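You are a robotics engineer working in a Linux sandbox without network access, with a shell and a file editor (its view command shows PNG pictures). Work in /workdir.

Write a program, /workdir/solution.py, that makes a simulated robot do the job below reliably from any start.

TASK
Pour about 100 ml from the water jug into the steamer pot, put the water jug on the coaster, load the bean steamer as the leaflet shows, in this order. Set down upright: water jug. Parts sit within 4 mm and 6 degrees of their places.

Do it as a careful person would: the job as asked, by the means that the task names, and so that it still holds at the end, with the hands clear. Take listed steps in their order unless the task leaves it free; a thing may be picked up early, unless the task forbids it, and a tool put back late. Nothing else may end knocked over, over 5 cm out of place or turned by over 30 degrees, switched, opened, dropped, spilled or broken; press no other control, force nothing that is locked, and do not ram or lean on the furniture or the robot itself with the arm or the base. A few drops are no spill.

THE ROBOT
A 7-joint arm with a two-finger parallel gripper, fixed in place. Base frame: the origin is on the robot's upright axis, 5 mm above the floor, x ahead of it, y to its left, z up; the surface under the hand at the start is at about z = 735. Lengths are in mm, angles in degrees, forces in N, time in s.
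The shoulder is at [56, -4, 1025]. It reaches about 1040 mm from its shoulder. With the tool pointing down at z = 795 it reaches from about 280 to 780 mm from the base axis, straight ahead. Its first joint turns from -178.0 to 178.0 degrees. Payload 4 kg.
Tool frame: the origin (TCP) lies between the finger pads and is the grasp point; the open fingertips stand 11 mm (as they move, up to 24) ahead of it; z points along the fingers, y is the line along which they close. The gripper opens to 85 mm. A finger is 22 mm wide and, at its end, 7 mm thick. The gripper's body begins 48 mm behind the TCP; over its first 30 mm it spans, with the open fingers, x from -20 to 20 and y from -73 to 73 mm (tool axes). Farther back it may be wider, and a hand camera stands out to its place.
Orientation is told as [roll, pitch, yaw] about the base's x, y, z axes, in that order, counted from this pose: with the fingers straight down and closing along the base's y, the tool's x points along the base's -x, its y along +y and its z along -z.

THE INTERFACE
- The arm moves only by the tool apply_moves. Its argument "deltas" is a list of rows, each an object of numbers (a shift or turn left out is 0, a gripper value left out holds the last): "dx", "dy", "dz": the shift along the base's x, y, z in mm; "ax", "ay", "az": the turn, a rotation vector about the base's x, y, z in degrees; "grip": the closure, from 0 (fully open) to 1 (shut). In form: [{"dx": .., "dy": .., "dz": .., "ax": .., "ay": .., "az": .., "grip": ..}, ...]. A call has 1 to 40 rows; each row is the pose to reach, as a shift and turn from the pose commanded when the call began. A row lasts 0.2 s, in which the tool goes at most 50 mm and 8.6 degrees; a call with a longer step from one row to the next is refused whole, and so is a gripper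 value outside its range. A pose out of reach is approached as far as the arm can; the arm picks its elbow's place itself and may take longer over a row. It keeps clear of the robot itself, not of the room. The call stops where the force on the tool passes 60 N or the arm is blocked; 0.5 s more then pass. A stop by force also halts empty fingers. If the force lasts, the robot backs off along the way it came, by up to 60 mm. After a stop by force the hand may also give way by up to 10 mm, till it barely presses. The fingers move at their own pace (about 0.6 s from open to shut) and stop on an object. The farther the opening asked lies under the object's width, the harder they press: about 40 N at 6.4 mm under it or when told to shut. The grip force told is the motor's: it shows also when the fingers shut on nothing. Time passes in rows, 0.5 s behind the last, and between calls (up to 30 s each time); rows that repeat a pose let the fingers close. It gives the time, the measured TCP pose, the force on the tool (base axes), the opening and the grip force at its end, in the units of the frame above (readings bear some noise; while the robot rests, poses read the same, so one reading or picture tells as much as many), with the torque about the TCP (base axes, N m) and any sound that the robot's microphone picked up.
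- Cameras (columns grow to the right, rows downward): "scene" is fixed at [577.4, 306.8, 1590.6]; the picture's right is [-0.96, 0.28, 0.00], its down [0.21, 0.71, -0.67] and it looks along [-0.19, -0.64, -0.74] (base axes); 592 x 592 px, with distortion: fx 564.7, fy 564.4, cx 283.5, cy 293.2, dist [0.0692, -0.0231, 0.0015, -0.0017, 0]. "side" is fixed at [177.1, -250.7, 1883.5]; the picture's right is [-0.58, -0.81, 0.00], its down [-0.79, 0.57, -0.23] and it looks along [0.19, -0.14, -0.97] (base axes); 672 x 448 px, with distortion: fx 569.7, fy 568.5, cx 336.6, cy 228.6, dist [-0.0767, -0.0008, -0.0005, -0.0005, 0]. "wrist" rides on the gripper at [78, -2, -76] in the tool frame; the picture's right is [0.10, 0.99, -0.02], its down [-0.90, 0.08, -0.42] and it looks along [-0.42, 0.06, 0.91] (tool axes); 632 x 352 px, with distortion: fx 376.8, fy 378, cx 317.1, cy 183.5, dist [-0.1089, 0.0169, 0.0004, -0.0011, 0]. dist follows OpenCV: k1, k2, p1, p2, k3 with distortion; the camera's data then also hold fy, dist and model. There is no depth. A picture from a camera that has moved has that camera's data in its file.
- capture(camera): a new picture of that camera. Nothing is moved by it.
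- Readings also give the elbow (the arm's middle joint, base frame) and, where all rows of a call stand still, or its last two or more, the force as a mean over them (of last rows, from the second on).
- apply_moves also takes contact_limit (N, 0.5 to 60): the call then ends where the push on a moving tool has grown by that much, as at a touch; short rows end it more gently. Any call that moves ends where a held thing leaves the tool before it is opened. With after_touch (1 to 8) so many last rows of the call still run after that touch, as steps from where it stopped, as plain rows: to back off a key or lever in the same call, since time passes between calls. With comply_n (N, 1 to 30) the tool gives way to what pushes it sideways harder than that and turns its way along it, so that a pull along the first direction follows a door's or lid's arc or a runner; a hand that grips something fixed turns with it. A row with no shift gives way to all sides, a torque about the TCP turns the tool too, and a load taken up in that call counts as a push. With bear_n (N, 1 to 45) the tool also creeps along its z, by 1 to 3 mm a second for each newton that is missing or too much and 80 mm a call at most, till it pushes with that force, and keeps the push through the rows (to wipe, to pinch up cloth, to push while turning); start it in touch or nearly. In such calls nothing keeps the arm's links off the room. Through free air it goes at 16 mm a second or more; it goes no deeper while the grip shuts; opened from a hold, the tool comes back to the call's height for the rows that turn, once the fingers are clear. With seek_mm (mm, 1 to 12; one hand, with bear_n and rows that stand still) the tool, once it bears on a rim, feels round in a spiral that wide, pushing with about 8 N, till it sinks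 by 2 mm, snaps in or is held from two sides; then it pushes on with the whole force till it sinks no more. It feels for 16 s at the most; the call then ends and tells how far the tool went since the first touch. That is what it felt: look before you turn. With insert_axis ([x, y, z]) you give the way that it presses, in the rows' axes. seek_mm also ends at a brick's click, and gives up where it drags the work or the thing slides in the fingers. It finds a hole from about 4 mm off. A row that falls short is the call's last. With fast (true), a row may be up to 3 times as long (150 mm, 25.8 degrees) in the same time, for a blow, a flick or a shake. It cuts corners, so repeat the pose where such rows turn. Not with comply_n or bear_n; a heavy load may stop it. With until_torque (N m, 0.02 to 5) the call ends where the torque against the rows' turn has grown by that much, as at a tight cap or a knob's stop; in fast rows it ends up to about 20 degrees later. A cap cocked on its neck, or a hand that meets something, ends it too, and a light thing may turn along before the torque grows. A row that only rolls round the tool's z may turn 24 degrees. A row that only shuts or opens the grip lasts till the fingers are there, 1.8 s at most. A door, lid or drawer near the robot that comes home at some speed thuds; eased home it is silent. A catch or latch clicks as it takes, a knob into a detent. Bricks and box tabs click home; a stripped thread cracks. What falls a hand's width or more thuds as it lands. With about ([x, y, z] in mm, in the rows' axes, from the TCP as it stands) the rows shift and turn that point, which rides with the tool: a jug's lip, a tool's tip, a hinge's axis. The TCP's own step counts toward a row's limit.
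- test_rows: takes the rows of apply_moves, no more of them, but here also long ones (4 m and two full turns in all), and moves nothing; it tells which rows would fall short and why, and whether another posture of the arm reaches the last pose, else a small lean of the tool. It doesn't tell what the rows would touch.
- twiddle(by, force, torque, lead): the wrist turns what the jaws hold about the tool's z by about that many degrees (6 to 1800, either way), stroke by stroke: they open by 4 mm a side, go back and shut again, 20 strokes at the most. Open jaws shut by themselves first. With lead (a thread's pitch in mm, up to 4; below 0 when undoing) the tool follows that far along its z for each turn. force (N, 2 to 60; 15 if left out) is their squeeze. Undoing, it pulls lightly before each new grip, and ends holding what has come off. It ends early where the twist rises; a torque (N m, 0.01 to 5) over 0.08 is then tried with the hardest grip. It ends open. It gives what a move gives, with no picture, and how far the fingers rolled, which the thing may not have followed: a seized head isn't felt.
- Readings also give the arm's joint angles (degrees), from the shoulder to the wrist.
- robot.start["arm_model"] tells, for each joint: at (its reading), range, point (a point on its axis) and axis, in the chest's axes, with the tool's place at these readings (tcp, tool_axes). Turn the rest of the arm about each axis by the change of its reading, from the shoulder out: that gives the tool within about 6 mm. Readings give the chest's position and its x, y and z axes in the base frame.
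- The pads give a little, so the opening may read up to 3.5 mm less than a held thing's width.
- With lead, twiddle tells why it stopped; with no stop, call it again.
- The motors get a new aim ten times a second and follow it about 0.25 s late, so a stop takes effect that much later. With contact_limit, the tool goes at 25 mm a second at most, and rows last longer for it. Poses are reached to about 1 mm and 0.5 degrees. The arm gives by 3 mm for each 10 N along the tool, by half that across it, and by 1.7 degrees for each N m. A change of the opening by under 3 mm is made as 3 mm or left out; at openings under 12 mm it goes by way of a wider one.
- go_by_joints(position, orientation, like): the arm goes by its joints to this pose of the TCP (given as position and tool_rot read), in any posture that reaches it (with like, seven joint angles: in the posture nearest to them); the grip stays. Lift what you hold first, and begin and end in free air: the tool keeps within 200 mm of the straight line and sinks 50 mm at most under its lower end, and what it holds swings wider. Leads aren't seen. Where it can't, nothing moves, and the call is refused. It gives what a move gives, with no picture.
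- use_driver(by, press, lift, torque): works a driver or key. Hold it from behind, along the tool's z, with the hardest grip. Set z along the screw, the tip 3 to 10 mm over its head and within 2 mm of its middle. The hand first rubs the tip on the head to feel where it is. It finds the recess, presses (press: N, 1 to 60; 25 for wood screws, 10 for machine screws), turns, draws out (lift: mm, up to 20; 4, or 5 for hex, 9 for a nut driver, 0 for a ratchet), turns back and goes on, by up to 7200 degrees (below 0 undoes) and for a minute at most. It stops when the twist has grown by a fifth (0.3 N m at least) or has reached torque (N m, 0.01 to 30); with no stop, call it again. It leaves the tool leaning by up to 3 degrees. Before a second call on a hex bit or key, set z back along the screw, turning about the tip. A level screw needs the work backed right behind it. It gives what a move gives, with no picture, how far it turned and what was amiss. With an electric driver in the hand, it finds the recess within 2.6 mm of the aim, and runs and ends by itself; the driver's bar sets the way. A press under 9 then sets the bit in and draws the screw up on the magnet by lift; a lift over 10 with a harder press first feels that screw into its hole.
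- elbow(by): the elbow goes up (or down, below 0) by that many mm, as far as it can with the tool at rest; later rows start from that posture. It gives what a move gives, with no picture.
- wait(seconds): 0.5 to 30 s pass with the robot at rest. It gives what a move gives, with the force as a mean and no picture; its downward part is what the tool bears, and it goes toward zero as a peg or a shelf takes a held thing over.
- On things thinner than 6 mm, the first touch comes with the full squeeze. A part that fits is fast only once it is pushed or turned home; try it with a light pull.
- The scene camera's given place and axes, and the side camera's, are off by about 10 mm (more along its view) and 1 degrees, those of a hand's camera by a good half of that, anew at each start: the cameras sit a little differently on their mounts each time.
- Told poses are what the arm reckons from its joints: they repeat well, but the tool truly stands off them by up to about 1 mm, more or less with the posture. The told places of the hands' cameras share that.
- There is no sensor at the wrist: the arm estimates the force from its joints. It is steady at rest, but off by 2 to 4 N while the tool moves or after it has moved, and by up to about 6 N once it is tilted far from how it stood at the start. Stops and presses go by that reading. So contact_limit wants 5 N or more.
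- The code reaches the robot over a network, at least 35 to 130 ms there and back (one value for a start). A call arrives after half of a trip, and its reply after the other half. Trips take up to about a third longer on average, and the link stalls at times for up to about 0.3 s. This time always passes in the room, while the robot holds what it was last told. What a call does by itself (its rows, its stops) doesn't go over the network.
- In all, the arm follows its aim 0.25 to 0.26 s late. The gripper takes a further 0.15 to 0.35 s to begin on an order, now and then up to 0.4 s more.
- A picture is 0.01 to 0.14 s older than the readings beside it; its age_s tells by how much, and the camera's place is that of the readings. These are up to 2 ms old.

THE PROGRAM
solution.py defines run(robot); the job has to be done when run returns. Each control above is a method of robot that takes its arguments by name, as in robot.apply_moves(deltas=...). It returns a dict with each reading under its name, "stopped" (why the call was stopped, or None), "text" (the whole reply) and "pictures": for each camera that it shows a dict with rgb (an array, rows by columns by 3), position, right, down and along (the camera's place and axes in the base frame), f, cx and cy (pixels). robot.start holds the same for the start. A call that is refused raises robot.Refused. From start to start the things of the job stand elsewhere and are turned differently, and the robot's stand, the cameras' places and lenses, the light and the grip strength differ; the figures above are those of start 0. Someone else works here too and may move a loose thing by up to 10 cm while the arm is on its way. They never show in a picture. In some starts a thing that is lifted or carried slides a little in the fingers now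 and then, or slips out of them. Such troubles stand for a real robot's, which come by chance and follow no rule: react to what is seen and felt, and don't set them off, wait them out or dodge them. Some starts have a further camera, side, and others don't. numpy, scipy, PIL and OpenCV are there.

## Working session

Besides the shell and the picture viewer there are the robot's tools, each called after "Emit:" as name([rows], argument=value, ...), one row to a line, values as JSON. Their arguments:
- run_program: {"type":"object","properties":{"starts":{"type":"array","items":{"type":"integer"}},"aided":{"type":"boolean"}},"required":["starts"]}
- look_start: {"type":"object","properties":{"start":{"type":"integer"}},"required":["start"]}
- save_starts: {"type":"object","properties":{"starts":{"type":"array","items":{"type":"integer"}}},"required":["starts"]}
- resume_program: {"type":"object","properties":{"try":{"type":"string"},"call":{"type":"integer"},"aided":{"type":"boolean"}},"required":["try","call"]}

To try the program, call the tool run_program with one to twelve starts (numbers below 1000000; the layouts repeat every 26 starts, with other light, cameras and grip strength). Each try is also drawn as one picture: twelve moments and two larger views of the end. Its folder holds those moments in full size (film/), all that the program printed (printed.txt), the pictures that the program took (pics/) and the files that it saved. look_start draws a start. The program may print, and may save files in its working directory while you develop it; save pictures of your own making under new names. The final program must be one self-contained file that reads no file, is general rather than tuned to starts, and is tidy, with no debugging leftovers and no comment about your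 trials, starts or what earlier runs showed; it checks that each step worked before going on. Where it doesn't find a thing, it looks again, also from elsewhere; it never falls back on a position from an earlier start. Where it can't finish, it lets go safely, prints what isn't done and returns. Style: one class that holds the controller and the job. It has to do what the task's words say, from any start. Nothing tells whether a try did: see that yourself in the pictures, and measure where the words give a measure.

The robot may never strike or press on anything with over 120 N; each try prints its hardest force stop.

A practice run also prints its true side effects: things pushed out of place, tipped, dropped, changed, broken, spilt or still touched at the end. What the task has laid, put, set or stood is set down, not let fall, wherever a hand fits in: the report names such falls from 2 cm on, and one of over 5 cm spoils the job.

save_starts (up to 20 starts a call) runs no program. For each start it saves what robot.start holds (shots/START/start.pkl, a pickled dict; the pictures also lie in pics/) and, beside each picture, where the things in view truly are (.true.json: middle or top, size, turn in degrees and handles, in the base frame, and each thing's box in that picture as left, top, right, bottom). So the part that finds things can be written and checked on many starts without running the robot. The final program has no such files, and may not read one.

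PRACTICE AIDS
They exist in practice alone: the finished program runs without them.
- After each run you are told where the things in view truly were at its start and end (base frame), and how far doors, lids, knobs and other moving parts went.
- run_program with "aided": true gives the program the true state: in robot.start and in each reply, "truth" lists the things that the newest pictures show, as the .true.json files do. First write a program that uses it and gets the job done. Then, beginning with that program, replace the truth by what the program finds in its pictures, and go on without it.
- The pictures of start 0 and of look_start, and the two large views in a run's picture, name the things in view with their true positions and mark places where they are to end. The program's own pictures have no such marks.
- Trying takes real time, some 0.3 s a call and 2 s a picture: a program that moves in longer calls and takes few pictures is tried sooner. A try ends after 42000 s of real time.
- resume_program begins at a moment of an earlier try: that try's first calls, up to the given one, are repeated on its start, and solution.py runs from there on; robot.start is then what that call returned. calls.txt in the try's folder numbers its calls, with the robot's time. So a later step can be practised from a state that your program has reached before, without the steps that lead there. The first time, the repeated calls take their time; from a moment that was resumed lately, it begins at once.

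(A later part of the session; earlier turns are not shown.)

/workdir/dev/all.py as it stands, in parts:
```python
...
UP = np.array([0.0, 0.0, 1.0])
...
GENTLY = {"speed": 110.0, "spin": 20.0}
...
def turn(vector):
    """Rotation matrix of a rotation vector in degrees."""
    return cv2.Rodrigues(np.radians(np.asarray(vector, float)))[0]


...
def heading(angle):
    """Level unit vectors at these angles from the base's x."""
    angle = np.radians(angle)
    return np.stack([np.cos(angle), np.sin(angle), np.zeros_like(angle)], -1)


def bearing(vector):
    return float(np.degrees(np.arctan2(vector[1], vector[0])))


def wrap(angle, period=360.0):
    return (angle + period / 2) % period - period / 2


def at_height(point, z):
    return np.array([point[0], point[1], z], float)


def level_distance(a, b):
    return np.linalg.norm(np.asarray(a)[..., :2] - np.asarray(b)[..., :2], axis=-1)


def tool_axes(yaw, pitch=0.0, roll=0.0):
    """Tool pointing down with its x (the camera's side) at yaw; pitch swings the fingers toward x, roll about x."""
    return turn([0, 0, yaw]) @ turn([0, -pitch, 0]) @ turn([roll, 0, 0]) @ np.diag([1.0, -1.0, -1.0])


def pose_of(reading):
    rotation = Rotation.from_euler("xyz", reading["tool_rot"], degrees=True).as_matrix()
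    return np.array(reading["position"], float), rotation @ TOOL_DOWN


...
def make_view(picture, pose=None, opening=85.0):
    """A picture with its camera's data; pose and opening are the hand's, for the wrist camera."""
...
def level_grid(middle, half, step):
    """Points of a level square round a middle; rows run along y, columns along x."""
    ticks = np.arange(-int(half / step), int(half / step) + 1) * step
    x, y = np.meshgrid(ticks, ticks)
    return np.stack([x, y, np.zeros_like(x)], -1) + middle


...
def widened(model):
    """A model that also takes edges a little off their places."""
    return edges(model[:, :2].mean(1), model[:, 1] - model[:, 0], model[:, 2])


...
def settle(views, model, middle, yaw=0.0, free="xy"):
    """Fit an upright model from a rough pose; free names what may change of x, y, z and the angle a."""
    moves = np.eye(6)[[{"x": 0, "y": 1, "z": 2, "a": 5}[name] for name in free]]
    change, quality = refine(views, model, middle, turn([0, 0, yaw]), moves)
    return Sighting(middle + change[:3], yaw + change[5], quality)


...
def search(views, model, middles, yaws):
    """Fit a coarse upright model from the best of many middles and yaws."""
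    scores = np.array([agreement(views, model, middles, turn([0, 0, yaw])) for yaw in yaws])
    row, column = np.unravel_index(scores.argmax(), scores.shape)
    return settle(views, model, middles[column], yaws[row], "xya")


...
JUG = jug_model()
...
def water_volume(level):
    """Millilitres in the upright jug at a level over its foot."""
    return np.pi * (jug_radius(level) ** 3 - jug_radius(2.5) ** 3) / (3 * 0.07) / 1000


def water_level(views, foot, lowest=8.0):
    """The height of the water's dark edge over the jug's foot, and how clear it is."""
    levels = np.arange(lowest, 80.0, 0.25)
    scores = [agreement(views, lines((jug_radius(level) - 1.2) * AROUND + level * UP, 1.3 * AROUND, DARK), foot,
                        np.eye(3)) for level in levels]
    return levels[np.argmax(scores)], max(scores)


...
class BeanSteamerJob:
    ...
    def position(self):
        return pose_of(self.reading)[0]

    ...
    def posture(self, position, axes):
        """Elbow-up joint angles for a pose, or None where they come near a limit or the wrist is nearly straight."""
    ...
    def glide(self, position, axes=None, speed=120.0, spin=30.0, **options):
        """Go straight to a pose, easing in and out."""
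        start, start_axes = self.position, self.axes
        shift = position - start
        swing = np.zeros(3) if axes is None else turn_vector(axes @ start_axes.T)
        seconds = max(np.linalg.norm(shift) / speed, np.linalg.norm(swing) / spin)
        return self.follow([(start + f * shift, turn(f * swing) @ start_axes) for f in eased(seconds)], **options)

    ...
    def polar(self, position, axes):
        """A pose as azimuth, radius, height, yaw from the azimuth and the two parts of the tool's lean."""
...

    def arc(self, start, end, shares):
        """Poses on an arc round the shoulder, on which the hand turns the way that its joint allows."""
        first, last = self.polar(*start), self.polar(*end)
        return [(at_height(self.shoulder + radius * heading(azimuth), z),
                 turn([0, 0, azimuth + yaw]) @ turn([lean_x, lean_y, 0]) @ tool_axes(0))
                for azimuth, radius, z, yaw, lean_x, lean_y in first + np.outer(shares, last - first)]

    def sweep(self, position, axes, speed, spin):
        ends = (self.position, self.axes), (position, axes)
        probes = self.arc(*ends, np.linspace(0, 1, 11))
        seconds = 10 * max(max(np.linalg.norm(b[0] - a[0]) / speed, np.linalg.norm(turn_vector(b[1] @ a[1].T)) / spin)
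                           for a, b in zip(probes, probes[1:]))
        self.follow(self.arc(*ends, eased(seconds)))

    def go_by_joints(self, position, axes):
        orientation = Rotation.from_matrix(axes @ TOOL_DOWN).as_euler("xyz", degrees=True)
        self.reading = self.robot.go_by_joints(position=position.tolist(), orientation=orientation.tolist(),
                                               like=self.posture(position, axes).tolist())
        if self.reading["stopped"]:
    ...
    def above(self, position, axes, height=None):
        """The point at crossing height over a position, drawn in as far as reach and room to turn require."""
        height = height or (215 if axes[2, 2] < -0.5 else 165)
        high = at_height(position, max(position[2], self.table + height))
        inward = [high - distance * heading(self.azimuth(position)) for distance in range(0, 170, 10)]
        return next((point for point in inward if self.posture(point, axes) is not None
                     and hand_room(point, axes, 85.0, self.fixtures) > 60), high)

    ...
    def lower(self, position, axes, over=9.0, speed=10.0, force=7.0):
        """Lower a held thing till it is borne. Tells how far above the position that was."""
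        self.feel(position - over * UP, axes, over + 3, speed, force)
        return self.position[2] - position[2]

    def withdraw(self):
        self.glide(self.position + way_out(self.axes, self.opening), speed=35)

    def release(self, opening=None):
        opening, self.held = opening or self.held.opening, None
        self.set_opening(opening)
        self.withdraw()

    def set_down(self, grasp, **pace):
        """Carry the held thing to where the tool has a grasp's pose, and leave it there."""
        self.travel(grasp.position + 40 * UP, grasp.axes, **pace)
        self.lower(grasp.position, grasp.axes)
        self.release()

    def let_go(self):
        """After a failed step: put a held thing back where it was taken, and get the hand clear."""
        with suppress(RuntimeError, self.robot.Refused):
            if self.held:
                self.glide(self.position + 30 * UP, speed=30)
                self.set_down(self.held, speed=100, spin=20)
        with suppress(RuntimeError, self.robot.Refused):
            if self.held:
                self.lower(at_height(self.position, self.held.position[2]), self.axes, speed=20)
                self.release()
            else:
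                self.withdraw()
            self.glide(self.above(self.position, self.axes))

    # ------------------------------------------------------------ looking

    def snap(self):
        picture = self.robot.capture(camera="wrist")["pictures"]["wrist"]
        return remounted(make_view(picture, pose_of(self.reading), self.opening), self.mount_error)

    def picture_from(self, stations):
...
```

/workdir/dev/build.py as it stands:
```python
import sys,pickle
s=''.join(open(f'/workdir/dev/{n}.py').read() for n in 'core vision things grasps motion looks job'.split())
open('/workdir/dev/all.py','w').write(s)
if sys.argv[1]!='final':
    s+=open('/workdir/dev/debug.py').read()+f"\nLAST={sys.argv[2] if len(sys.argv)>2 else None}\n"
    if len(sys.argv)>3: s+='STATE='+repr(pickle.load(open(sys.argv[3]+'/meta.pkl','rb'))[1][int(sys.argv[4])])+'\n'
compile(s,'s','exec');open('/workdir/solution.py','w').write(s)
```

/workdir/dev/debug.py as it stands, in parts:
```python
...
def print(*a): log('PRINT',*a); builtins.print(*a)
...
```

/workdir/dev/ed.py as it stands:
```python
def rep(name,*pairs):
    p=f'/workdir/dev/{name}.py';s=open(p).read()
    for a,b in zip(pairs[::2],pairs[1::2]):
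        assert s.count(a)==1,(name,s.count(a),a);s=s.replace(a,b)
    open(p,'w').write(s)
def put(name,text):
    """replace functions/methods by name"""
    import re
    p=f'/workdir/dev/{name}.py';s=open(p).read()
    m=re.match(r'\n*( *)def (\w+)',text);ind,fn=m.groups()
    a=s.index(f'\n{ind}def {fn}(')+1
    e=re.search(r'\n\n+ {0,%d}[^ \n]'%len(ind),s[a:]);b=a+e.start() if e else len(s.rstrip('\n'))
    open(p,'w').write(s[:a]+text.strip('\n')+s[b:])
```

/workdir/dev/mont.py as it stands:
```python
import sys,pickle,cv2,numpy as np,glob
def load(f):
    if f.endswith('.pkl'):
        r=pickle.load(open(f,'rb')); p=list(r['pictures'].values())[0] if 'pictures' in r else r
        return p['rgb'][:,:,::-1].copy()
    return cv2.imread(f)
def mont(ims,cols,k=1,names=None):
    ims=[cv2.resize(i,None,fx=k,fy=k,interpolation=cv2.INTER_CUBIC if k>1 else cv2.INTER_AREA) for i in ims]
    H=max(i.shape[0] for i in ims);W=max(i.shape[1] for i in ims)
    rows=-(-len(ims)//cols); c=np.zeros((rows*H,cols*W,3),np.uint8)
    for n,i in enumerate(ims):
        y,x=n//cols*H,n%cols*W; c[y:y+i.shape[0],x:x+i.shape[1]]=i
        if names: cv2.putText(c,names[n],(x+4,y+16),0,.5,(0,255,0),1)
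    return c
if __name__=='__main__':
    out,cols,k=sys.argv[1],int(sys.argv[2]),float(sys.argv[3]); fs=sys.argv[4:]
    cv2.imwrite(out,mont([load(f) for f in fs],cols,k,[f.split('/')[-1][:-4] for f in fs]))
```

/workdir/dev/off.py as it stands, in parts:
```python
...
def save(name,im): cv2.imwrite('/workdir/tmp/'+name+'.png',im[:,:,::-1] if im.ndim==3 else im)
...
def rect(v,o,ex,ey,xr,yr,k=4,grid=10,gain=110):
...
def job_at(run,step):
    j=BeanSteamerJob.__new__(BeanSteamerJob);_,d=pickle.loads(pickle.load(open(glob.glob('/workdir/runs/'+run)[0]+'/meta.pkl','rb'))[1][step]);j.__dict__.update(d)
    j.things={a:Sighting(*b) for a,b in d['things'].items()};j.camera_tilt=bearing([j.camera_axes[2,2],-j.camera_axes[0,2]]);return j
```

```bash
cd /workdir; cat > tmp/e.py <<'E'
exec(open('dev/ed.py').read())
put('motion','''    def arc(self, start, end, shares):
        """Poses on an arc round the shoulder, on which the hand turns the way that its joint allows.

        The arc bows inward where it would lead out of reach.
        """
        first, last = self.polar(*start), self.polar(*end)

        def pose(share, bow):
            azimuth, radius, z, yaw, lean_x, lean_y = first + share * (last - first)
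            return (at_height(self.shoulder + (radius - bow * np.sin(np.pi * share)) * heading(azimuth), z),
                    turn([0, 0, azimuth + yaw]) @ turn([lean_x, lean_y, 0]) @ tool_axes(0))

        def misses(bow):
            return sum(self.posture(*pose(share, bow)) is None for share in np.linspace(0.1, 0.9, 9))

        least_bow = min(range(0, 130, 20), key=misses) if misses(0) else 0
        return [pose(share, least_bow) for share in shares]
''')
put('motion','''    def let_go(self):
        """After a failed step: put a held thing back where it was taken, or else down, and get the hand clear."""
        def lift():
            self.glide(self.position + 30 * UP, speed=30)

        def put_back():
            self.set_down(self.held, speed=100, spin=20)

        def put_down():
            self.lower(at_height(self.position, self.held.position[2]), self.axes, speed=20)
            self.release()

        for move in (lift, put_back, put_back, put_down):
            with suppress(RuntimeError, self.robot.Refused):
                if self.held:
                    move()
        with suppress(RuntimeError, self.robot.Refused):
            self.withdraw()
            self.glide(self.above(self.position, self.axes))
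''')
E
python3 tmp/e.py; python3 dev/build.py dev; grep -n "=====" runs/033_start197/log.txt; cat > tmp/t.py <<'E'
exec(open('dev/off.py').read())
j=job_at('033_start197',8)
a=pose_of({'position':[685.3,-160.5,951.2],'tool_rot':[12,0,0.7]});b=pose_of({'position':[640,0,951.2],'tool_rot':[12,0,-156]})
for p in j.arc(a,b,np.linspace(0,1,8)): print(p[0],j.posture(*p))
E
python3 tmp/t.py
```

```text
1:===== 0 calibrate the camera call 0
59:===== 1 find the things call 53
138:===== 2 pour the water call 100
243:===== 3 put the jug on the coaster call 171
270:===== 4 set the basket on the pot call 190
319:===== 5 put in the blue divider call 222
363:===== 6 put in the yellow divider call 251
405:===== 7 lay in the first bundle call 280
454:===== 8 lay in the second bundle call 310
577:===== 9 lay in the third bundle call 393
626:===== 10 lay in the fourth bundle call 421
700:===== 11 put on the lid call 468
758:===== 12 see that the jug is still on the coaster call 501
[ 685.3 -160.5  951.2] [ -19.77   56.45    0.     34.24  -11.25   93.5  -159.81]
[ 681.51 -135.95  951.2 ] [ -16.37   60.79    0.     24.92   -8.5   102.86 -135.16]
[ 676.77 -111.89  951.2 ] [ -12.21   63.03    0.     20.04   -4.09  108.26 -109.9 ]
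[671.12 -88.35 951.2 ] [ -7.67  60.94   0.    24.59   1.19 106.41 -84.29]
[664.58 -65.35 951.2 ] [ -3.15  55.9    0.    35.4    6.05  99.09 -59.57]
[657.19 -42.94 951.2 ] [  0.93  49.84   0.    47.93   9.81  89.19 -35.75]
[648.99 -21.15 951.2 ] [  4.12  43.7    0.    60.17  12.1   78.33 -11.85]
[640.    0.  951.2] [ 6.05 38.07  0.   70.95 12.34 67.71 13.58]
```

```bash
cd /workdir; cat > tmp/e.py <<'E'
exec(open('dev/ed.py').read())
put('motion','''    def let_go(self):
        """After a failed step: put a held thing back where it was taken, or else down, and get the hand clear."""
        as_far_as_possible = suppress(RuntimeError, self.robot.Refused)
        with as_far_as_possible:
            if self.held:
                self.glide(self.position + 30 * UP, speed=30)
            else:
                self.withdraw()
        for _ in range(2):
            with as_far_as_possible:
                if self.held:
                    self.set_down(self.held, **GENTLY)
        with as_far_as_possible:
            if self.held:
                self.lower(at_height(self.position, self.held.position[2]), self.axes, speed=20)
                self.release()
            self.glide(self.above(self.position, self.axes))
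''')
E
python3 tmp/e.py; tail -26 dev/motion.py; python3 dev/build.py dev 9 runs/033_start197 8
```

```text
        self.set_opening(opening)
        self.withdraw()

    def set_down(self, grasp, **pace):
        """Carry the held thing to where the tool has a grasp's pose, and leave it there."""
        self.travel(grasp.position + 40 * UP, grasp.axes, **pace)
        self.lower(grasp.position, grasp.axes)
        self.release()

    def let_go(self):
        """After a failed step: put a held thing back where it was taken, or else down, and get the hand clear."""
        as_far_as_possible = suppress(RuntimeError, self.robot.Refused)
        with as_far_as_possible:
            if self.held:
                self.glide(self.position + 30 * UP, speed=30)
            else:
                self.withdraw()
        for _ in range(2):
            with as_far_as_possible:
                if self.held:
                    self.set_down(self.held, **GENTLY)
        with as_far_as_possible:
            if self.held:
                self.lower(at_height(self.position, self.held.position[2]), self.axes, speed=20)
                self.release()
            self.glide(self.above(self.position, self.axes))
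```

Emit:
resume_program(try="033_start197", call=310, aided=true)

```text
start 197: the program ran to its end; ended at 639 s after 29 calls; force stops 0; side effects: none; picture: runs/034_start197/film.png
truly, at the start (base frame, mm): water jug middle [679.0, -436.0, 784.0], turned -70.0 degrees; steamer pot middle [661.0, -34.0, 772.0], turned -113.0 degrees; coaster middle [521.0, -433.0, 740.0], turned -117.0 degrees; steamer basket middle [649.0, 172.0, 767.0], turned -87.0 degrees; steamer lid middle [677.0, 376.0, 765.0], turned -85.0 degrees; steamer divider middle [600.0, -265.0, 765.0], turned 170.0 degrees; steamer divider middle [592.0, -306.0, 765.0], turned 170.0 degrees; green bean bundle middle [423.0, -248.0, 748.0], turned -140.0 degrees; green bean bundle middle [478.0, -76.0, 748.0], turned -85.0 degrees; green bean bundle middle [772.0, -308.0, 748.0], turned 171.0 degrees; green bean bundle middle [733.0, -164.0, 748.0], turned 1.0 degrees; small cutting board middle [603.0, -245.0, 748.0], turned -100.0 degrees
truly, at the end (base frame, mm): water jug middle [510.0, -438.0, 790.0], turned -158.0 degrees; steamer pot middle [661.0, -34.0, 772.0], turned -113.0 degrees; coaster middle [521.0, -433.0, 740.0], turned -117.0 degrees; steamer basket middle [663.0, -35.0, 827.0], turned -113.0 degrees; steamer lid middle [677.0, 376.0, 765.0], turned -85.0 degrees; steamer divider middle [663.0, -34.0, 821.0], turned -113.0 degrees; steamer divider middle [662.0, -34.0, 821.0], turned 157.0 degrees; green bean bundle middle [423.0, -248.0, 748.0], turned -140.0 degrees; green bean bundle middle [617.0, -53.0, 812.0], turned -68.0 degrees; green bean bundle middle [772.0, -308.0, 748.0], turned 171.0 degrees; green bean bundle middle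 [681.0, -81.0, 812.0], turned -159.0 degrees; small cutting board middle [603.0, -246.0, 748.0], turned -100.0 degrees; leaflet middle [935.0, -21.0, 870.0], turned -94.0 degrees
The water is poured, the jug is on the coaster and the steamer is loaded.
```

```bash
cd /workdir; python3 dev/build.py final; awk 'length>120' solution.py; grep -nE "truth|pickle|open\(|log\(" solution.py | grep -v np.log; wc -l solution.py; cp solution.py dev/final_v1.py
```

```text
1782 solution.py
```

Emit:
run_program(starts=[16,17,18,19,20,21,22,23,24,25], aided=false)

```text
start 16: the program ran to its end; ended at 761 s after 420 calls; force stops 0; side effects: none; picture: runs/035_start16/film.png
truly, at the start (base frame, mm): water jug middle [724.0, -404.0, 788.0], turned -88.0 degrees; steamer pot middle [601.0, -2.0, 776.0], turned -84.0 degrees; coaster middle [581.0, -376.0, 744.0], turned -84.0 degrees; steamer basket middle [567.0, 177.0, 771.0], turned -73.0 degrees; steamer lid middle [516.0, 432.0, 769.0], turned -76.0 degrees; steamer divider middle [635.0, -206.0, 769.0], turned 32.0 degrees; steamer divider middle [638.0, -253.0, 769.0], turned -168.0 degrees; green bean bundle middle [441.0, -142.0, 752.0], turned -127.0 degrees; green bean bundle middle [460.0, -239.0, 752.0], turned -71.0 degrees; green bean bundle middle [679.0, -124.0, 760.0], turned -142.0 degrees; green bean bundle middle [788.0, -273.0, 752.0], turned 79.0 degrees
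truly, at the end (base frame, mm): water jug middle [574.0, -386.0, 794.0], turned -130.0 degrees; steamer pot middle [601.0, -2.0, 776.0], turned -84.0 degrees; coaster middle [581.0, -376.0, 744.0], turned -84.0 degrees; steamer basket middle [602.0, -3.0, 831.0], turned -83.0 degrees; steamer lid middle [603.0, -5.0, 882.0], turned -119.0 degrees; steamer divider middle [602.0, -2.0, 825.0], turned -83.0 degrees; steamer divider middle [602.0, -3.0, 825.0], turned -173.0 degrees; green bean bundle middle [571.0, -42.0, 816.0], turned -39.0 degrees; green bean bundle middle [631.0, 36.0, 816.0], turned -38.0 degrees; green bean bundle middle [640.0, -35.0, 816.0], turned 52.0 degrees; green bean bundle middle [563.0, 27.0, 816.0], turned -128.0 degrees; small cutting board middle [626.0, -193.0, 752.0], turned -78.0 degrees
The water is poured, the jug is on the coaster and the steamer is loaded.

start 17: the program ran to its end; ended at 854 s after 466 calls; force stops 0; side effects: none; picture: runs/035_start17/film.png
truly, at the start (base frame, mm): water jug middle [710.0, -287.0, 780.0], turned -85.0 degrees; steamer pot middle [645.0, 101.0, 768.0], turned -75.0 degrees; coaster middle [567.0, -259.0, 736.0], turned -111.0 degrees; steamer basket middle [669.0, 294.0, 763.0], turned -73.0 degrees; steamer lid middle [699.0, 528.0, 761.0], turned -107.0 degrees; steamer divider middle [685.0, -111.0, 761.0], turned 175.0 degrees; steamer divider middle [692.0, -152.0, 761.0], turned -170.0 degrees; green bean bundle middle [612.0, -414.0, 744.0], turned -112.0 degrees; green bean bundle middle [451.0, -159.0, 744.0], turned 144.0 degrees; green bean bundle middle [610.0, -23.0, 752.0], turned 170.0 degrees; green bean bundle middle [851.0, -202.0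, 744.0], turned 37.0 degrees
truly, at the end (base frame, mm): water jug middle [555.0, -265.0, 786.0], turned -162.0 degrees; steamer pot middle [646.0, 101.0, 768.0], turned -75.0 degrees; coaster middle [567.0, -259.0, 736.0], turned -111.0 degrees; steamer basket middle [647.0, 101.0, 823.0], turned -75.0 degrees; steamer lid middle [647.0, 101.0, 874.0], turned -139.0 degrees; steamer divider middle [648.0, 101.0, 817.0], turned 105.0 degrees; steamer divider middle [648.0, 101.0, 817.0], turned -165.0 degrees; green bean bundle middle [690.0, 78.0, 808.0], turned -120.0 degrees; green bean bundle middle [670.0, 143.0, 808.0], turned 150.0 degrees; green bean bundle middle [604.0, 124.0, 808.0], turned -120.0 degrees; green bean bundle middle [623.0, 57.0, 808.0], turned -30.0 degrees; small cutting board middle [682.0, -91.0, 744.0], turned -80.0 degrees
The water is poured, the jug is on the coaster and the steamer is loaded.

start 18: the program ran to its end; ended at 838 s after 471 calls; force stops 0; side effects: none; picture: runs/035_start18/film.png
truly, at the start (base frame, mm): water jug middle [326.0, -703.0, 779.0], turned -128.0 degrees; steamer pot middle [552.0, -372.0, 766.0], turned -140.0 degrees; coaster middle [218.0, -599.0, 734.0], turned -123.0 degrees; steamer basket middle [664.0, -212.0, 761.0], turned -110.0 degrees; steamer lid middle [756.0, -20.0, 760.0], turned -121.0 degrees; steamer divider middle [369.0, -492.0, 759.0], turned 129.0 degrees; steamer divider middle [336.0, -518.0, 759.0], turned 129.0 degrees; green bean bundle middle [262.0, -369.0, 743.0], turned 85.0 degrees; green bean bundle middle [430.0, -450.0, 751.0], turned -20.0 degrees; green bean bundle middle [335.0, -222.0, 743.0], turned 136.0 degrees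; green bean bundle middle [478.0, -702.0, 743.0], turned -28.0 degrees
truly, at the end (base frame, mm): water jug middle [207.0, -598.0, 785.0], turned 170.0 degrees; steamer pot middle [554.0, -374.0, 766.0], turned -140.0 degrees; coaster middle [218.0, -599.0, 734.0], turned -123.0 degrees; steamer basket middle [554.0, -374.0, 821.0], turned -140.0 degrees; steamer lid middle [555.0, -375.0, 873.0], turned -157.0 degrees; steamer divider middle [553.0, -375.0, 815.0], turned -140.0 degrees; steamer divider middle [553.0, -374.0, 815.0], turned 130.0 degrees; green bean bundle middle [506.0, -369.0, 807.0], turned 85.0 degrees; green bean bundle middle [549.0, -422.0, 807.0], turned 174.0 degrees; green bean bundle middle [604.0, -379.0, 807.0], turned 85.0 degrees; green bean bundle middle [558.0, -326.0, 807.0], turned -5.0 degrees; small cutting board middle [383.0, -480.0, 742.0], turned -141.0 degrees
The water is poured, the jug is on the coaster and the steamer is loaded.

start 19: the program ran to its end; ended at 880 s after 470 calls; force stops 0; side effects: none; picture: runs/035_start19/film.png
truly, at the start (base frame, mm): water jug middle [632.0, -521.0, 788.0], turned -86.0 degrees; steamer pot middle [578.0, -138.0, 776.0], turned -87.0 degrees; coaster middle [475.0, -542.0, 744.0], turned -120.0 degrees; steamer basket middle [569.0, 70.0, 771.0], turned -106.0 degrees; steamer lid middle [579.0, 269.0, 769.0], turned -108.0 degrees; steamer divider middle [599.0, -344.0, 769.0], turned -172.0 degrees; steamer divider middle [600.0, -384.0, 769.0], turned 171.0 degrees; green bean bundle middle [409.0, -221.0, 752.0], turned 63.0 degrees; green bean bundle middle [747.0, -375.0, 752.0], turned 82.0 degrees; green bean bundle middle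 [517.0, -267.0, 760.0], turned 47.0 degrees; green bean bundle middle [494.0, -447.0, 752.0], turned 177.0 degrees
truly, at the end (base frame, mm): water jug middle [464.0, -548.0, 794.0], turned -148.0 degrees; steamer pot middle [579.0, -138.0, 776.0], turned -87.0 degrees; coaster middle [475.0, -542.0, 744.0], turned -120.0 degrees; steamer basket middle [580.0, -139.0, 831.0], turned -87.0 degrees; steamer lid middle [581.0, -138.0, 882.0], turned -150.0 degrees; steamer divider middle [580.0, -138.0, 825.0], turned 93.0 degrees; steamer divider middle [580.0, -138.0, 825.0], turned -177.0 degrees; green bean bundle middle [547.0, -175.0, 816.0], turned 138.0 degrees; green bean bundle middle [613.0, -102.0, 816.0], turned 139.0 degrees; green bean bundle middle [617.0, -171.0, 816.0], turned -132.0 degrees; green bean bundle middle [544.0, -106.0, 816.0], turned 49.0 degrees; small cutting board middle [596.0, -325.0, 752.0], turned -82.0 degrees
Trying to set the basket on the pot: the basket isn't where it was seen.
The water is poured, the jug is on the coaster and the steamer is loaded.

start 20: the program ran to its end; ended at 971 s after 543 calls; force stops 0; side effects: none; picture: runs/035_start20/film.png
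truly, at the start (base frame, mm): water jug middle [619.0, -498.0, 795.0], turned -101.0 degrees; steamer pot middle [559.0, -123.0, 782.0], turned -106.0 degrees; coaster middle [464.0, -475.0, 750.0], turned -108.0 degrees; steamer basket middle [554.0, 67.0, 777.0], turned -72.0 degrees; steamer lid middle [549.0, 296.0, 776.0], turned -81.0 degrees; steamer divider middle [541.0, -325.0, 775.0], turned -169.0 degrees; steamer divider middle [543.0, -381.0, 775.0], turned 173.0 degrees; green bean bundle middle [403.0, -266.0, 759.0], turned -62.0 degrees; green bean bundle middle [485.0, -537.0, 759.0], turned -139.0 degrees; green bean bundle middle [384.0, -359.0, 759.0], turned -172.0 degrees; green bean bundle middle [700.0, -332.0, 759.0], turned -27.0 degrees
truly, at the end (base frame, mm): water jug middle [454.0, -480.0, 801.0], turned -165.0 degrees; steamer pot middle [560.0, -123.0, 782.0], turned -107.0 degrees; coaster middle [465.0, -475.0, 750.0], turned -109.0 degrees; steamer basket middle [561.0, -123.0, 837.0], turned -110.0 degrees; steamer lid middle [562.0, -123.0, 889.0], turned -126.0 degrees; steamer divider middle [562.0, -123.0, 831.0], turned -110.0 degrees; steamer divider middle [562.0, -123.0, 831.0], turned 160.0 degrees; green bean bundle middle [582.0, -167.0, 823.0], turned 26.0 degrees; green bean bundle middle [515.0, -143.0, 823.0], turned -65.0 degrees; green bean bundle middle [605.0, -102.0, 823.0], turned 115.0 degrees; green bean bundle middle [541.0, -79.0, 823.0], turned 25.0 degrees; small cutting board middle [550.0, -308.0, 758.0], turned -96.0 degrees
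The water is poured, the jug is on the coaster and the steamer is loaded.

start 21: the program ran to its end; ended at 914 s after 490 calls; force stops 0; side effects: none; picture: runs/035_start21/film.png
truly, at the start (base frame, mm): water jug middle [107.0, -812.0, 784.0], turned -137.0 degrees; steamer pot middle [397.0, -505.0, 772.0], turned -126.0 degrees; coaster middle [24.0, -653.0, 740.0], turned -134.0 degrees; steamer basket middle [511.0, -311.0, 767.0], turned -127.0 degrees; steamer lid middle [692.0, -212.0, 765.0], turned -136.0 degrees; steamer divider middle [226.0, -630.0, 765.0], turned 119.0 degrees; steamer divider middle [189.0, -650.0, 765.0], turned 119.0 degrees; green bean bundle middle [254.0, -505.0, 756.0], turned -74.0 degrees; green bean bundle middle [193.0, -391.0, 748.0], turned -23.0 degrees; green bean bundle middle [88.0, -537.0, 748.0], turned -6.0 degrees; green bean bundle middle [21.0, -593.0, 752.0], turned 91.0 degrees
truly, at the end (base frame, mm): water jug middle [12.0, -654.0, 790.0], turned 172.0 degrees; steamer pot middle [398.0, -505.0, 772.0], turned -126.0 degrees; coaster middle [24.0, -654.0, 740.0], turned -134.0 degrees; steamer basket middle [399.0, -505.0, 827.0], turned -126.0 degrees; steamer lid middle [399.0, -506.0, 878.0], turned -170.0 degrees; steamer divider middle [399.0, -506.0, 821.0], turned 54.0 degrees; steamer divider middle [399.0, -506.0, 821.0], turned 144.0 degrees; green bean bundle middle [406.0, -554.0, 812.0], turned 9.0 degrees; green bean bundle middle [447.0, -499.0, 812.0], turned -81.0 degrees; green bean bundle middle [392.0, -458.0, 812.0], turned 9.0 degrees; green bean bundle middle [350.0, -513.0, 812.0], turned 99.0 degrees; small cutting board middle [243.0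, -621.0, 748.0], turned -152.0 degrees
Trying to put on the lid: the fingers didn't close on the lid.
The water is poured, the jug is on the coaster and the steamer is loaded.

start 22: the program ran to its end; ended at 849 s after 485 calls; force stops 0; side effects: none; picture: runs/035_start22/film.png
truly, at the start (base frame, mm): water jug middle [187.0, -789.0, 779.0], turned -139.0 degrees; steamer pot middle [393.0, -455.0, 767.0], turned -133.0 degrees; coaster middle [78.0, -669.0, 735.0], turned -118.0 degrees; steamer basket middle [553.0, -355.0, 762.0], turned -129.0 degrees; steamer lid middle [697.0, -164.0, 760.0], turned -149.0 degrees; steamer divider middle [228.0, -607.0, 760.0], turned 108.0 degrees; steamer divider middle [193.0, -629.0, 760.0], turned 122.0 degrees; green bean bundle middle [260.0, -519.0, 751.0], turned -110.0 degrees; green bean bundle middle [160.0, -475.0, 743.0], turned 42.0 degrees; green bean bundle middle [18.0, -792.0, 743.0], turned 128.0 degrees; green bean bundle middle [317.0, -610.0, 751.0], turned 133.0 degrees
truly, at the end (base frame, mm): water jug middle [67.0, -669.0, 785.0], turned 177.0 degrees; steamer pot middle [394.0, -454.0, 767.0], turned -133.0 degrees; coaster middle [79.0, -668.0, 735.0], turned -118.0 degrees; steamer basket middle [393.0, -452.0, 822.0], turned -133.0 degrees; steamer lid middle [393.0, -452.0, 873.0], turned 172.0 degrees; steamer divider middle [392.0, -453.0, 816.0], turned 47.0 degrees; steamer divider middle [393.0, -452.0, 816.0], turned 137.0 degrees; green bean bundle middle [395.0, -501.0, 807.0], turned -178.0 degrees; green bean bundle middle [343.0, -454.0, 807.0], turned 92.0 degrees; green bean bundle middle [392.0, -403.0, 807.0], turned -178.0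 degrees; green bean bundle middle [442.0, -451.0, 807.0], turned 92.0 degrees; small cutting board middle [245.0, -596.0, 743.0], turned -148.0 degrees
The water is poured, the jug is on the coaster and the steamer is loaded.

start 23: the program ran to its end; ended at 1029 s after 555 calls; force stops 0; side effects: none; picture: runs/035_start23/film.png
truly, at the start (base frame, mm): water jug middle [646.0, -511.0, 792.0], turned -106.0 degrees; steamer pot middle [624.0, -148.0, 780.0], turned -99.0 degrees; coaster middle [529.0, -525.0, 748.0], turned -112.0 degrees; steamer basket middle [653.0, 54.0, 775.0], turned -117.0 degrees; steamer lid middle [631.0, 308.0, 773.0], turned -84.0 degrees; steamer divider middle [634.0, -367.0, 773.0], turned -166.0 degrees; steamer divider middle [644.0, -396.0, 773.0], turned -168.0 degrees; green bean bundle middle [743.0, -533.0, 756.0], turned -38.0 degrees; green bean bundle middle [486.0, -517.0, 762.0], turned -20.0 degrees; green bean bundle middle [787.0, -436.0, 756.0], turned 39.0 degrees; green bean bundle middle [651.0, -276.0, 764.0], turned 25.0 degrees
truly, at the end (base frame, mm): water jug middle [521.0, -533.0, 798.0], turned -144.0 degrees; steamer pot middle [624.0, -148.0, 780.0], turned -99.0 degrees; coaster middle [529.0, -525.0, 748.0], turned -112.0 degrees; steamer basket middle [625.0, -148.0, 835.0], turned -99.0 degrees; steamer lid middle [626.0, -150.0, 886.0], turned -123.0 degrees; steamer divider middle [625.0, -149.0, 829.0], turned 81.0 degrees; steamer divider middle [625.0, -148.0, 829.0], turned -9.0 degrees; green bean bundle middle [664.0, -120.0, 820.0], turned -53.0 degrees; green bean bundle middle [654.0, -188.0, 820.0], turned 36.0 degrees; green bean bundle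 middle [584.0, -177.0, 820.0], turned -54.0 degrees; green bean bundle middle [596.0, -109.0, 820.0], turned 36.0 degrees; small cutting board middle [629.0, -348.0, 756.0], turned -76.0 degrees
Trying to pour the water: there is no room to grip the fourth bundle.
Trying to put on the lid: the lid isn't where it was seen.
The water is poured, the jug is on the coaster and the steamer is loaded.

start 24: the program ran to its end; ended at 920 s after 513 calls; force stops 0; side effects: none; picture: runs/035_start24/film.png
truly, at the start (base frame, mm): water jug middle [612.0, -520.0, 791.0], turned -91.0 degrees; steamer pot middle [573.0, -98.0, 778.0], turned -94.0 degrees; coaster middle [455.0, -448.0, 746.0], turned -106.0 degrees; steamer basket middle [569.0, 81.0, 773.0], turned -82.0 degrees; steamer lid middle [594.0, 284.0, 772.0], turned -89.0 degrees; steamer divider middle [560.0, -324.0, 771.0], turned 175.0 degrees; steamer divider middle [555.0, -356.0, 771.0], turned 176.0 degrees; green bean bundle middle [380.0, -165.0, 755.0], turned 118.0 degrees; green bean bundle middle [503.0, -418.0, 759.0], turned -177.0 degrees; green bean bundle middle [570.0, -223.0, 763.0], turned -162.0 degrees; green bean bundle middle [710.0, -344.0, 755.0], turned 109.0 degrees; small cutting board middle [560.0, -294.0, 754.0], turned -94.0 degrees
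truly, at the end (base frame, mm): water jug middle [448.0, -451.0, 797.0], turned -177.0 degrees; steamer pot middle [573.0, -98.0, 778.0], turned -94.0 degrees; coaster middle [456.0, -448.0, 746.0], turned -106.0 degrees; steamer basket middle [575.0, -99.0, 833.0], turned -94.0 degrees; steamer lid middle [575.0, -100.0, 885.0], turned -128.0 degrees; steamer divider middle [575.0, -99.0, 827.0], turned 86.0 degrees; steamer divider middle [575.0, -99.0, 827.0], turned 176.0 degrees; green bean bundle middle [543.0, -63.0, 819.0], turned -139.0 degrees; green bean bundle middle [613.0, -66.0, 819.0], turned 131.0 degrees; green bean bundle middle [607.0, -136.0, 819.0], turned 41.0 degrees; green bean bundle middle [537.0, -131.0, 819.0], turned -49.0 degrees; small cutting board middle [560.0, -296.0, 754.0], turned -94.0 degrees
Trying to put in the yellow divider: it slipped out of the fingers.
The water is poured, the jug is on the coaster and the steamer is loaded.

start 25: the program ran to its end; ended at 985 s after 532 calls; force stops 0; side effects: none; picture: runs/035_start25/film.png
truly, at the start (base frame, mm): water jug middle [641.0, -531.0, 789.0], turned -92.0 degrees; steamer pot middle [651.0, -137.0, 777.0], turned -109.0 degrees; coaster middle [483.0, -476.0, 745.0], turned -92.0 degrees; steamer basket middle [644.0, 68.0, 772.0], turned -112.0 degrees; steamer lid middle [715.0, 274.0, 770.0], turned -69.0 degrees; steamer divider middle [580.0, -336.0, 770.0], turned 153.0 degrees; steamer divider middle [561.0, -373.0, 770.0], turned -41.0 degrees; green bean bundle middle [482.0, -591.0, 753.0], turned 119.0 degrees; green bean bundle middle [444.0, -494.0, 759.0], turned 56.0 degrees; green bean bundle middle [741.0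, -401.0, 753.0], turned 36.0 degrees; green bean bundle middle [748.0, -258.0, 753.0], turned -28.0 degrees
truly, at the end (base frame, mm): water jug middle [474.0, -483.0, 795.0], turned -142.0 degrees; steamer pot middle [652.0, -137.0, 777.0], turned -109.0 degrees; coaster middle [483.0, -476.0, 745.0], turned -92.0 degrees; steamer basket middle [654.0, -137.0, 832.0], turned -108.0 degrees; steamer lid middle [654.0, -137.0, 883.0], turned -105.0 degrees; steamer divider middle [653.0, -137.0, 826.0], turned -108.0 degrees; steamer divider middle [653.0, -137.0, 826.0], turned -18.0 degrees; green bean bundle middle [699.0, -115.0, 817.0], turned 116.0 degrees; green bean bundle middle [611.0, -158.0, 817.0], turned 117.0 degrees; green bean bundle middle [677.0, -181.0, 817.0], turned 27.0 degrees; green bean bundle middle [632.0, -93.0, 817.0], turned 27.0 degrees; small cutting board middle [589.0, -318.0, 753.0], turned -117.0 degrees
The water is poured, the jug is on the coaster and the steamer is loaded.
```

```bash
cd /workdir; ls runs/035_start16 runs/035_start16/pics | head -16; cat > tmp/m.py <<'E'
exec(open('dev/off.py').read())
# jug, pot, coaster, basket, lid, 2 dividers, 4 bundles: x y z yaw
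D={16:"574 -386 794 -130 601 -2 776 -84 581 -376 744 -84 602 -3 831 -83 603 -5 882 -119 602 -2 825 -83 602 -3 825 -173 571 -42 816 -39 631 36 816 -38 640 -35 816 52 563 27 816 -128",
17:"555 -265 786 -162 646 101 768 -75 567 -259 736 -111 647 101 823 -75 647 101 874 -139 648 101 817 105 648 101 817 -165 690 78 808 -120 670 143 808 150 604 124 808 -120 623 57 808 -30",
18:"207 -598 785 170 554 -374 766 -140 218 -599 734 -123 554 -374 821 -140 555 -375 873 -157 553 -375 815 -140 553 -374 815 130 506 -369 807 85 549 -422 807 174 604 -379 807 85 558 -326 807 -5",
19:"464 -548 794 -148 579 -138 776 -87 475 -542 744 -120 580 -139 831 -87 581 -138 882 -150 580 -138 825 93 580 -138 825 -177 547 -175 816 138 613 -102 816 139 617 -171 816 -132 544 -106 816 49",
20:"454 -480 801 -165 560 -123 782 -107 465 -475 750 -109 561 -123 837 -110 562 -123 889 -126 562 -123 831 -110 562 -123 831 160 582 -167 823 26 515 -143 823 -65 605 -102 823 115 541 -79 823 25",
21:"12 -654 790 172 398 -505 772 -126 24 -654 740 -134 399 -505 827 -126 399 -506 878 -170 399 -506 821 54 399 -506 821 144 406 -554 812 9 447 -499 812 -81 392 -458 812 9 350 -513 812 99",
22:"67 -669 785 177 394 -454 767 -133 79 -668 735 -118 393 -452 822 -133 393 -452 873 172 392 -453 816 47 393 -452 816 137 395 -501 807 -178 343 -454 807 92 392 -403 807 -178 442 -451 807 92",
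23:"521 -533 798 -144 624 -148 780 -99 529 -525 748 -112 625 -148 835 -99 626 -150 886 -123 625 -149 829 81 625 -148 829 -9 664 -120 820 -53 654 -188 820 36 584 -177 820 -54 596 -109 820 36",
24:"448 -451 797 -177 573 -98 778 -94 456 -448 746 -106 575 -99 833 -94 575 -100 885 -128 575 -99 827 86 575 -99 827 176 543 -63 819 -139 613 -66 819 131 607 -136 819 41 537 -131 819 -49",
25:"474 -483 795 -142 652 -137 777 -109 483 -476 745 -92 654 -137 832 -108 654 -137 883 -105 653 -137 826 -108 653 -137 826 -18 699 -115 817 116 611 -158 817 117 677 -181 817 27 632 -93 817 27"}
for k,s in D.items():
    J,P,C,B,L,*R=np.array(s.split(),float).reshape(-1,4);e=[]
    for t in R[2:]:
        a=B[3]+45+90*np.floor((bearing(t-B)-B[3])/90);e.append((level_distance(t,B[:3]+49.5*heading(a)),abs(wrap(t[3]-a-90,180))))
    print(k,f"jug {level_distance(J[:3]-11.3*heading(J[3]),C):.1f} basket {level_distance(B,P):.1f}/{wrap(B[3]-P[3],180):.0f} dz {B[2]-P[2]:.0f} lid {level_distance(L,B):.1f} dz {L[2]-P[2]:.0f} div {max(level_distance(t,B) for t in R[:2]):.1f} dz {[int(t[2]-B[2]) for t in R[:2]]} beans",np.max(e,0))
E
python3 tmp/m.py
python3 - <<'E'
from PIL import Image, ImageDraw
o=Image.new('RGB',(2000,800))
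for i,k in enumerate(range(16,26)):
    im=Image.open(f'/workdir/runs/035_start{k}/film.png')
    import glob
    f=sorted(glob.glob(f'/workdir/runs/035_start{k}/film/*.png'))[-1]
    a=Image.open(f).crop((120,0,520,400));ImageDraw.Draw(a).text((4,4),str(k),fill=(255,255,0))
    o.paste(a,(i%5*400,i//5*400))
o.save('/workdir/tmp/a.png')
E
```

```text
runs/035_start16:
calls.txt
film
film.png
pics
printed.txt
solution.py

runs/035_start16/pics:
000_scene.json
000_scene.png
000_side.json
000_side.png
000_wrist.json
000_wrist.png
005_wrist.json
16 jug 1.4 basket 1.4/1 dz 55 lid 2.2 dz 106 div 1.0 dz [-6, -6] beans [1.83 1.  ]
17 jug 2.8 basket 1.0/0 dz 55 lid 0.0 dz 106 div 1.0 dz [-6, -6] beans [1.95 0.  ]
18 jug 1.0 basket 0.0/0 dz 55 lid 1.4 dz 107 div 1.4 dz [-6, -6] beans [1.48 1.  ]
19 jug 1.4 basket 1.4/0 dz 55 lid 1.4 dz 106 div 1.0 dz [-6, -6] beans [1.14 1.  ]
20 jug 2.1 basket 1.0/-3 dz 55 lid 1.0 dz 107 div 1.0 dz [-6, -6] beans [1.46 1.  ]
21 jug 1.8 basket 1.0/0 dz 55 lid 1.0 dz 106 div 1.0 dz [-6, -6] beans [2.03 0.  ]
22 jug 1.7 basket 2.2/0 dz 55 lid 0.0 dz 106 div 1.4 dz [-6, -6] beans [0.87 0.  ]
23 jug 1.8 basket 1.0/0 dz 55 lid 2.2 dz 106 div 1.0 dz [-6, -6] beans [1.51 1.  ]
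24 jug 4.1 basket 2.2/0 dz 55 lid 1.0 dz 107 div 0.0 dz [-6, -6] beans [1.44 0.  ]
25 jug 0.1 basket 2.0/1 dz 55 lid 0.0 dz 106 div 1.0 dz [-6, -6] beans [1.84 1.  ]
```

View /workdir/tmp/a.png

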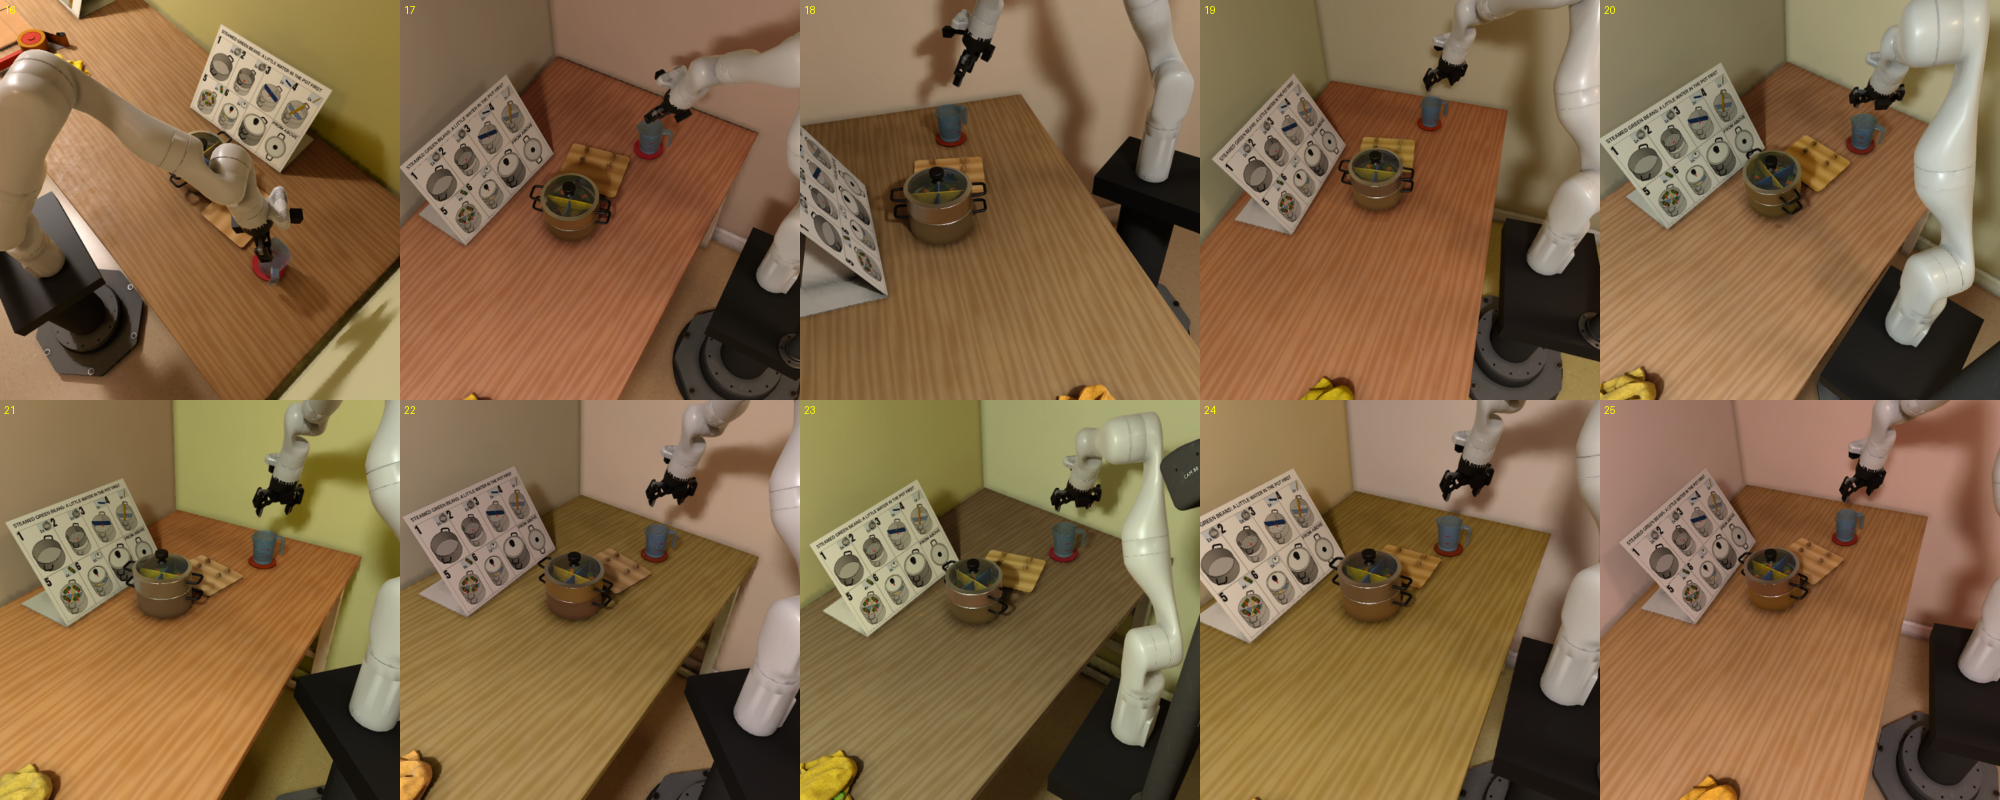

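```bash
cd /workdir; cat > tmp/w.py <<'E'
exec(open('tmp/m.py').read().split('for k,s in D.items')[0])
S={16:(724,-404,788,-88),17:(710,-287,780,-85),18:(326,-703,779,-128),19:(632,-521,788,-86),20:(619,-498,795,-101),21:(107,-812,784,-137),22:(187,-789,779,-139),23:(646,-511,792,-106),24:(612,-520,791,-91),25:(641,-531,789,-92)}
tiles=[[],[]]
for k in S:
    F=sorted(glob.glob(f'runs/035_start{k}/pics/*_wrist.json'),key=lambda f:int(f.split('/')[-1].split('_')[0]));C=[json.load(open(f)) for f in F];o=[]
    for n,J in enumerate((np.array(S[k],float),np.array(D[k].split()[:4],float))):
        foot=J[:3]-11.3*heading(J[3])-47.5*UP
        I=[i for i,c in enumerate(C) if level_distance(c['position'],foot)<75 and c['position'][2]-foot[2]<380 and c['along'][2]<-0.93];i=I[-n]
        v=make_view({**C[i],'rgb':cv2.imread(F[i][:-4]+'png')[:,:,::-1]})
        s=search([v],widened(JUG),level_grid(foot,20,2.).reshape(-1,3),[J[3]]);s=settle([v],JUG,s.middle,s.yaw,'xyza')
        l,q=water_level([v],s.middle,(20.,5.)[n]);o.append((water_volume(l),q))
        tiles[n].append(rect(v,s.middle+l*UP,X,Y,(-50,50),(-50,50),2,0))
    print(k,f"before {o[0][0]:.0f} (q{o[0][1]:.2f}) after {o[1][0]:.0f} (q{o[1][1]:.2f}) poured {o[0][0]-o[1][0]:.0f}")
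save('a',np.vstack([np.hstack(t) for t in tiles]))
E
python3 tmp/w.py
```

```text
16 before 122 (q0.17) after 273 (q0.09) poured -151
17 before 125 (q0.26) after 23 (q0.18) poured 101
18 before 126 (q0.30) after 25 (q0.22) poured 101
19 before 123 (q0.18) after 23 (q0.10) poured 100
20 before 125 (q0.22) after 25 (q0.11) poured 100
21 before 126 (q0.23) after 19 (q0.11) poured 106
22 before 122 (q0.15) after 272 (q0.06) poured -149
23 before 122 (q0.19) after 19 (q0.14) poured 103
24 before 125 (q0.24) after 22 (q0.17) poured 103
25 before 125 (q0.17) after 264 (q0.07) poured -139
```

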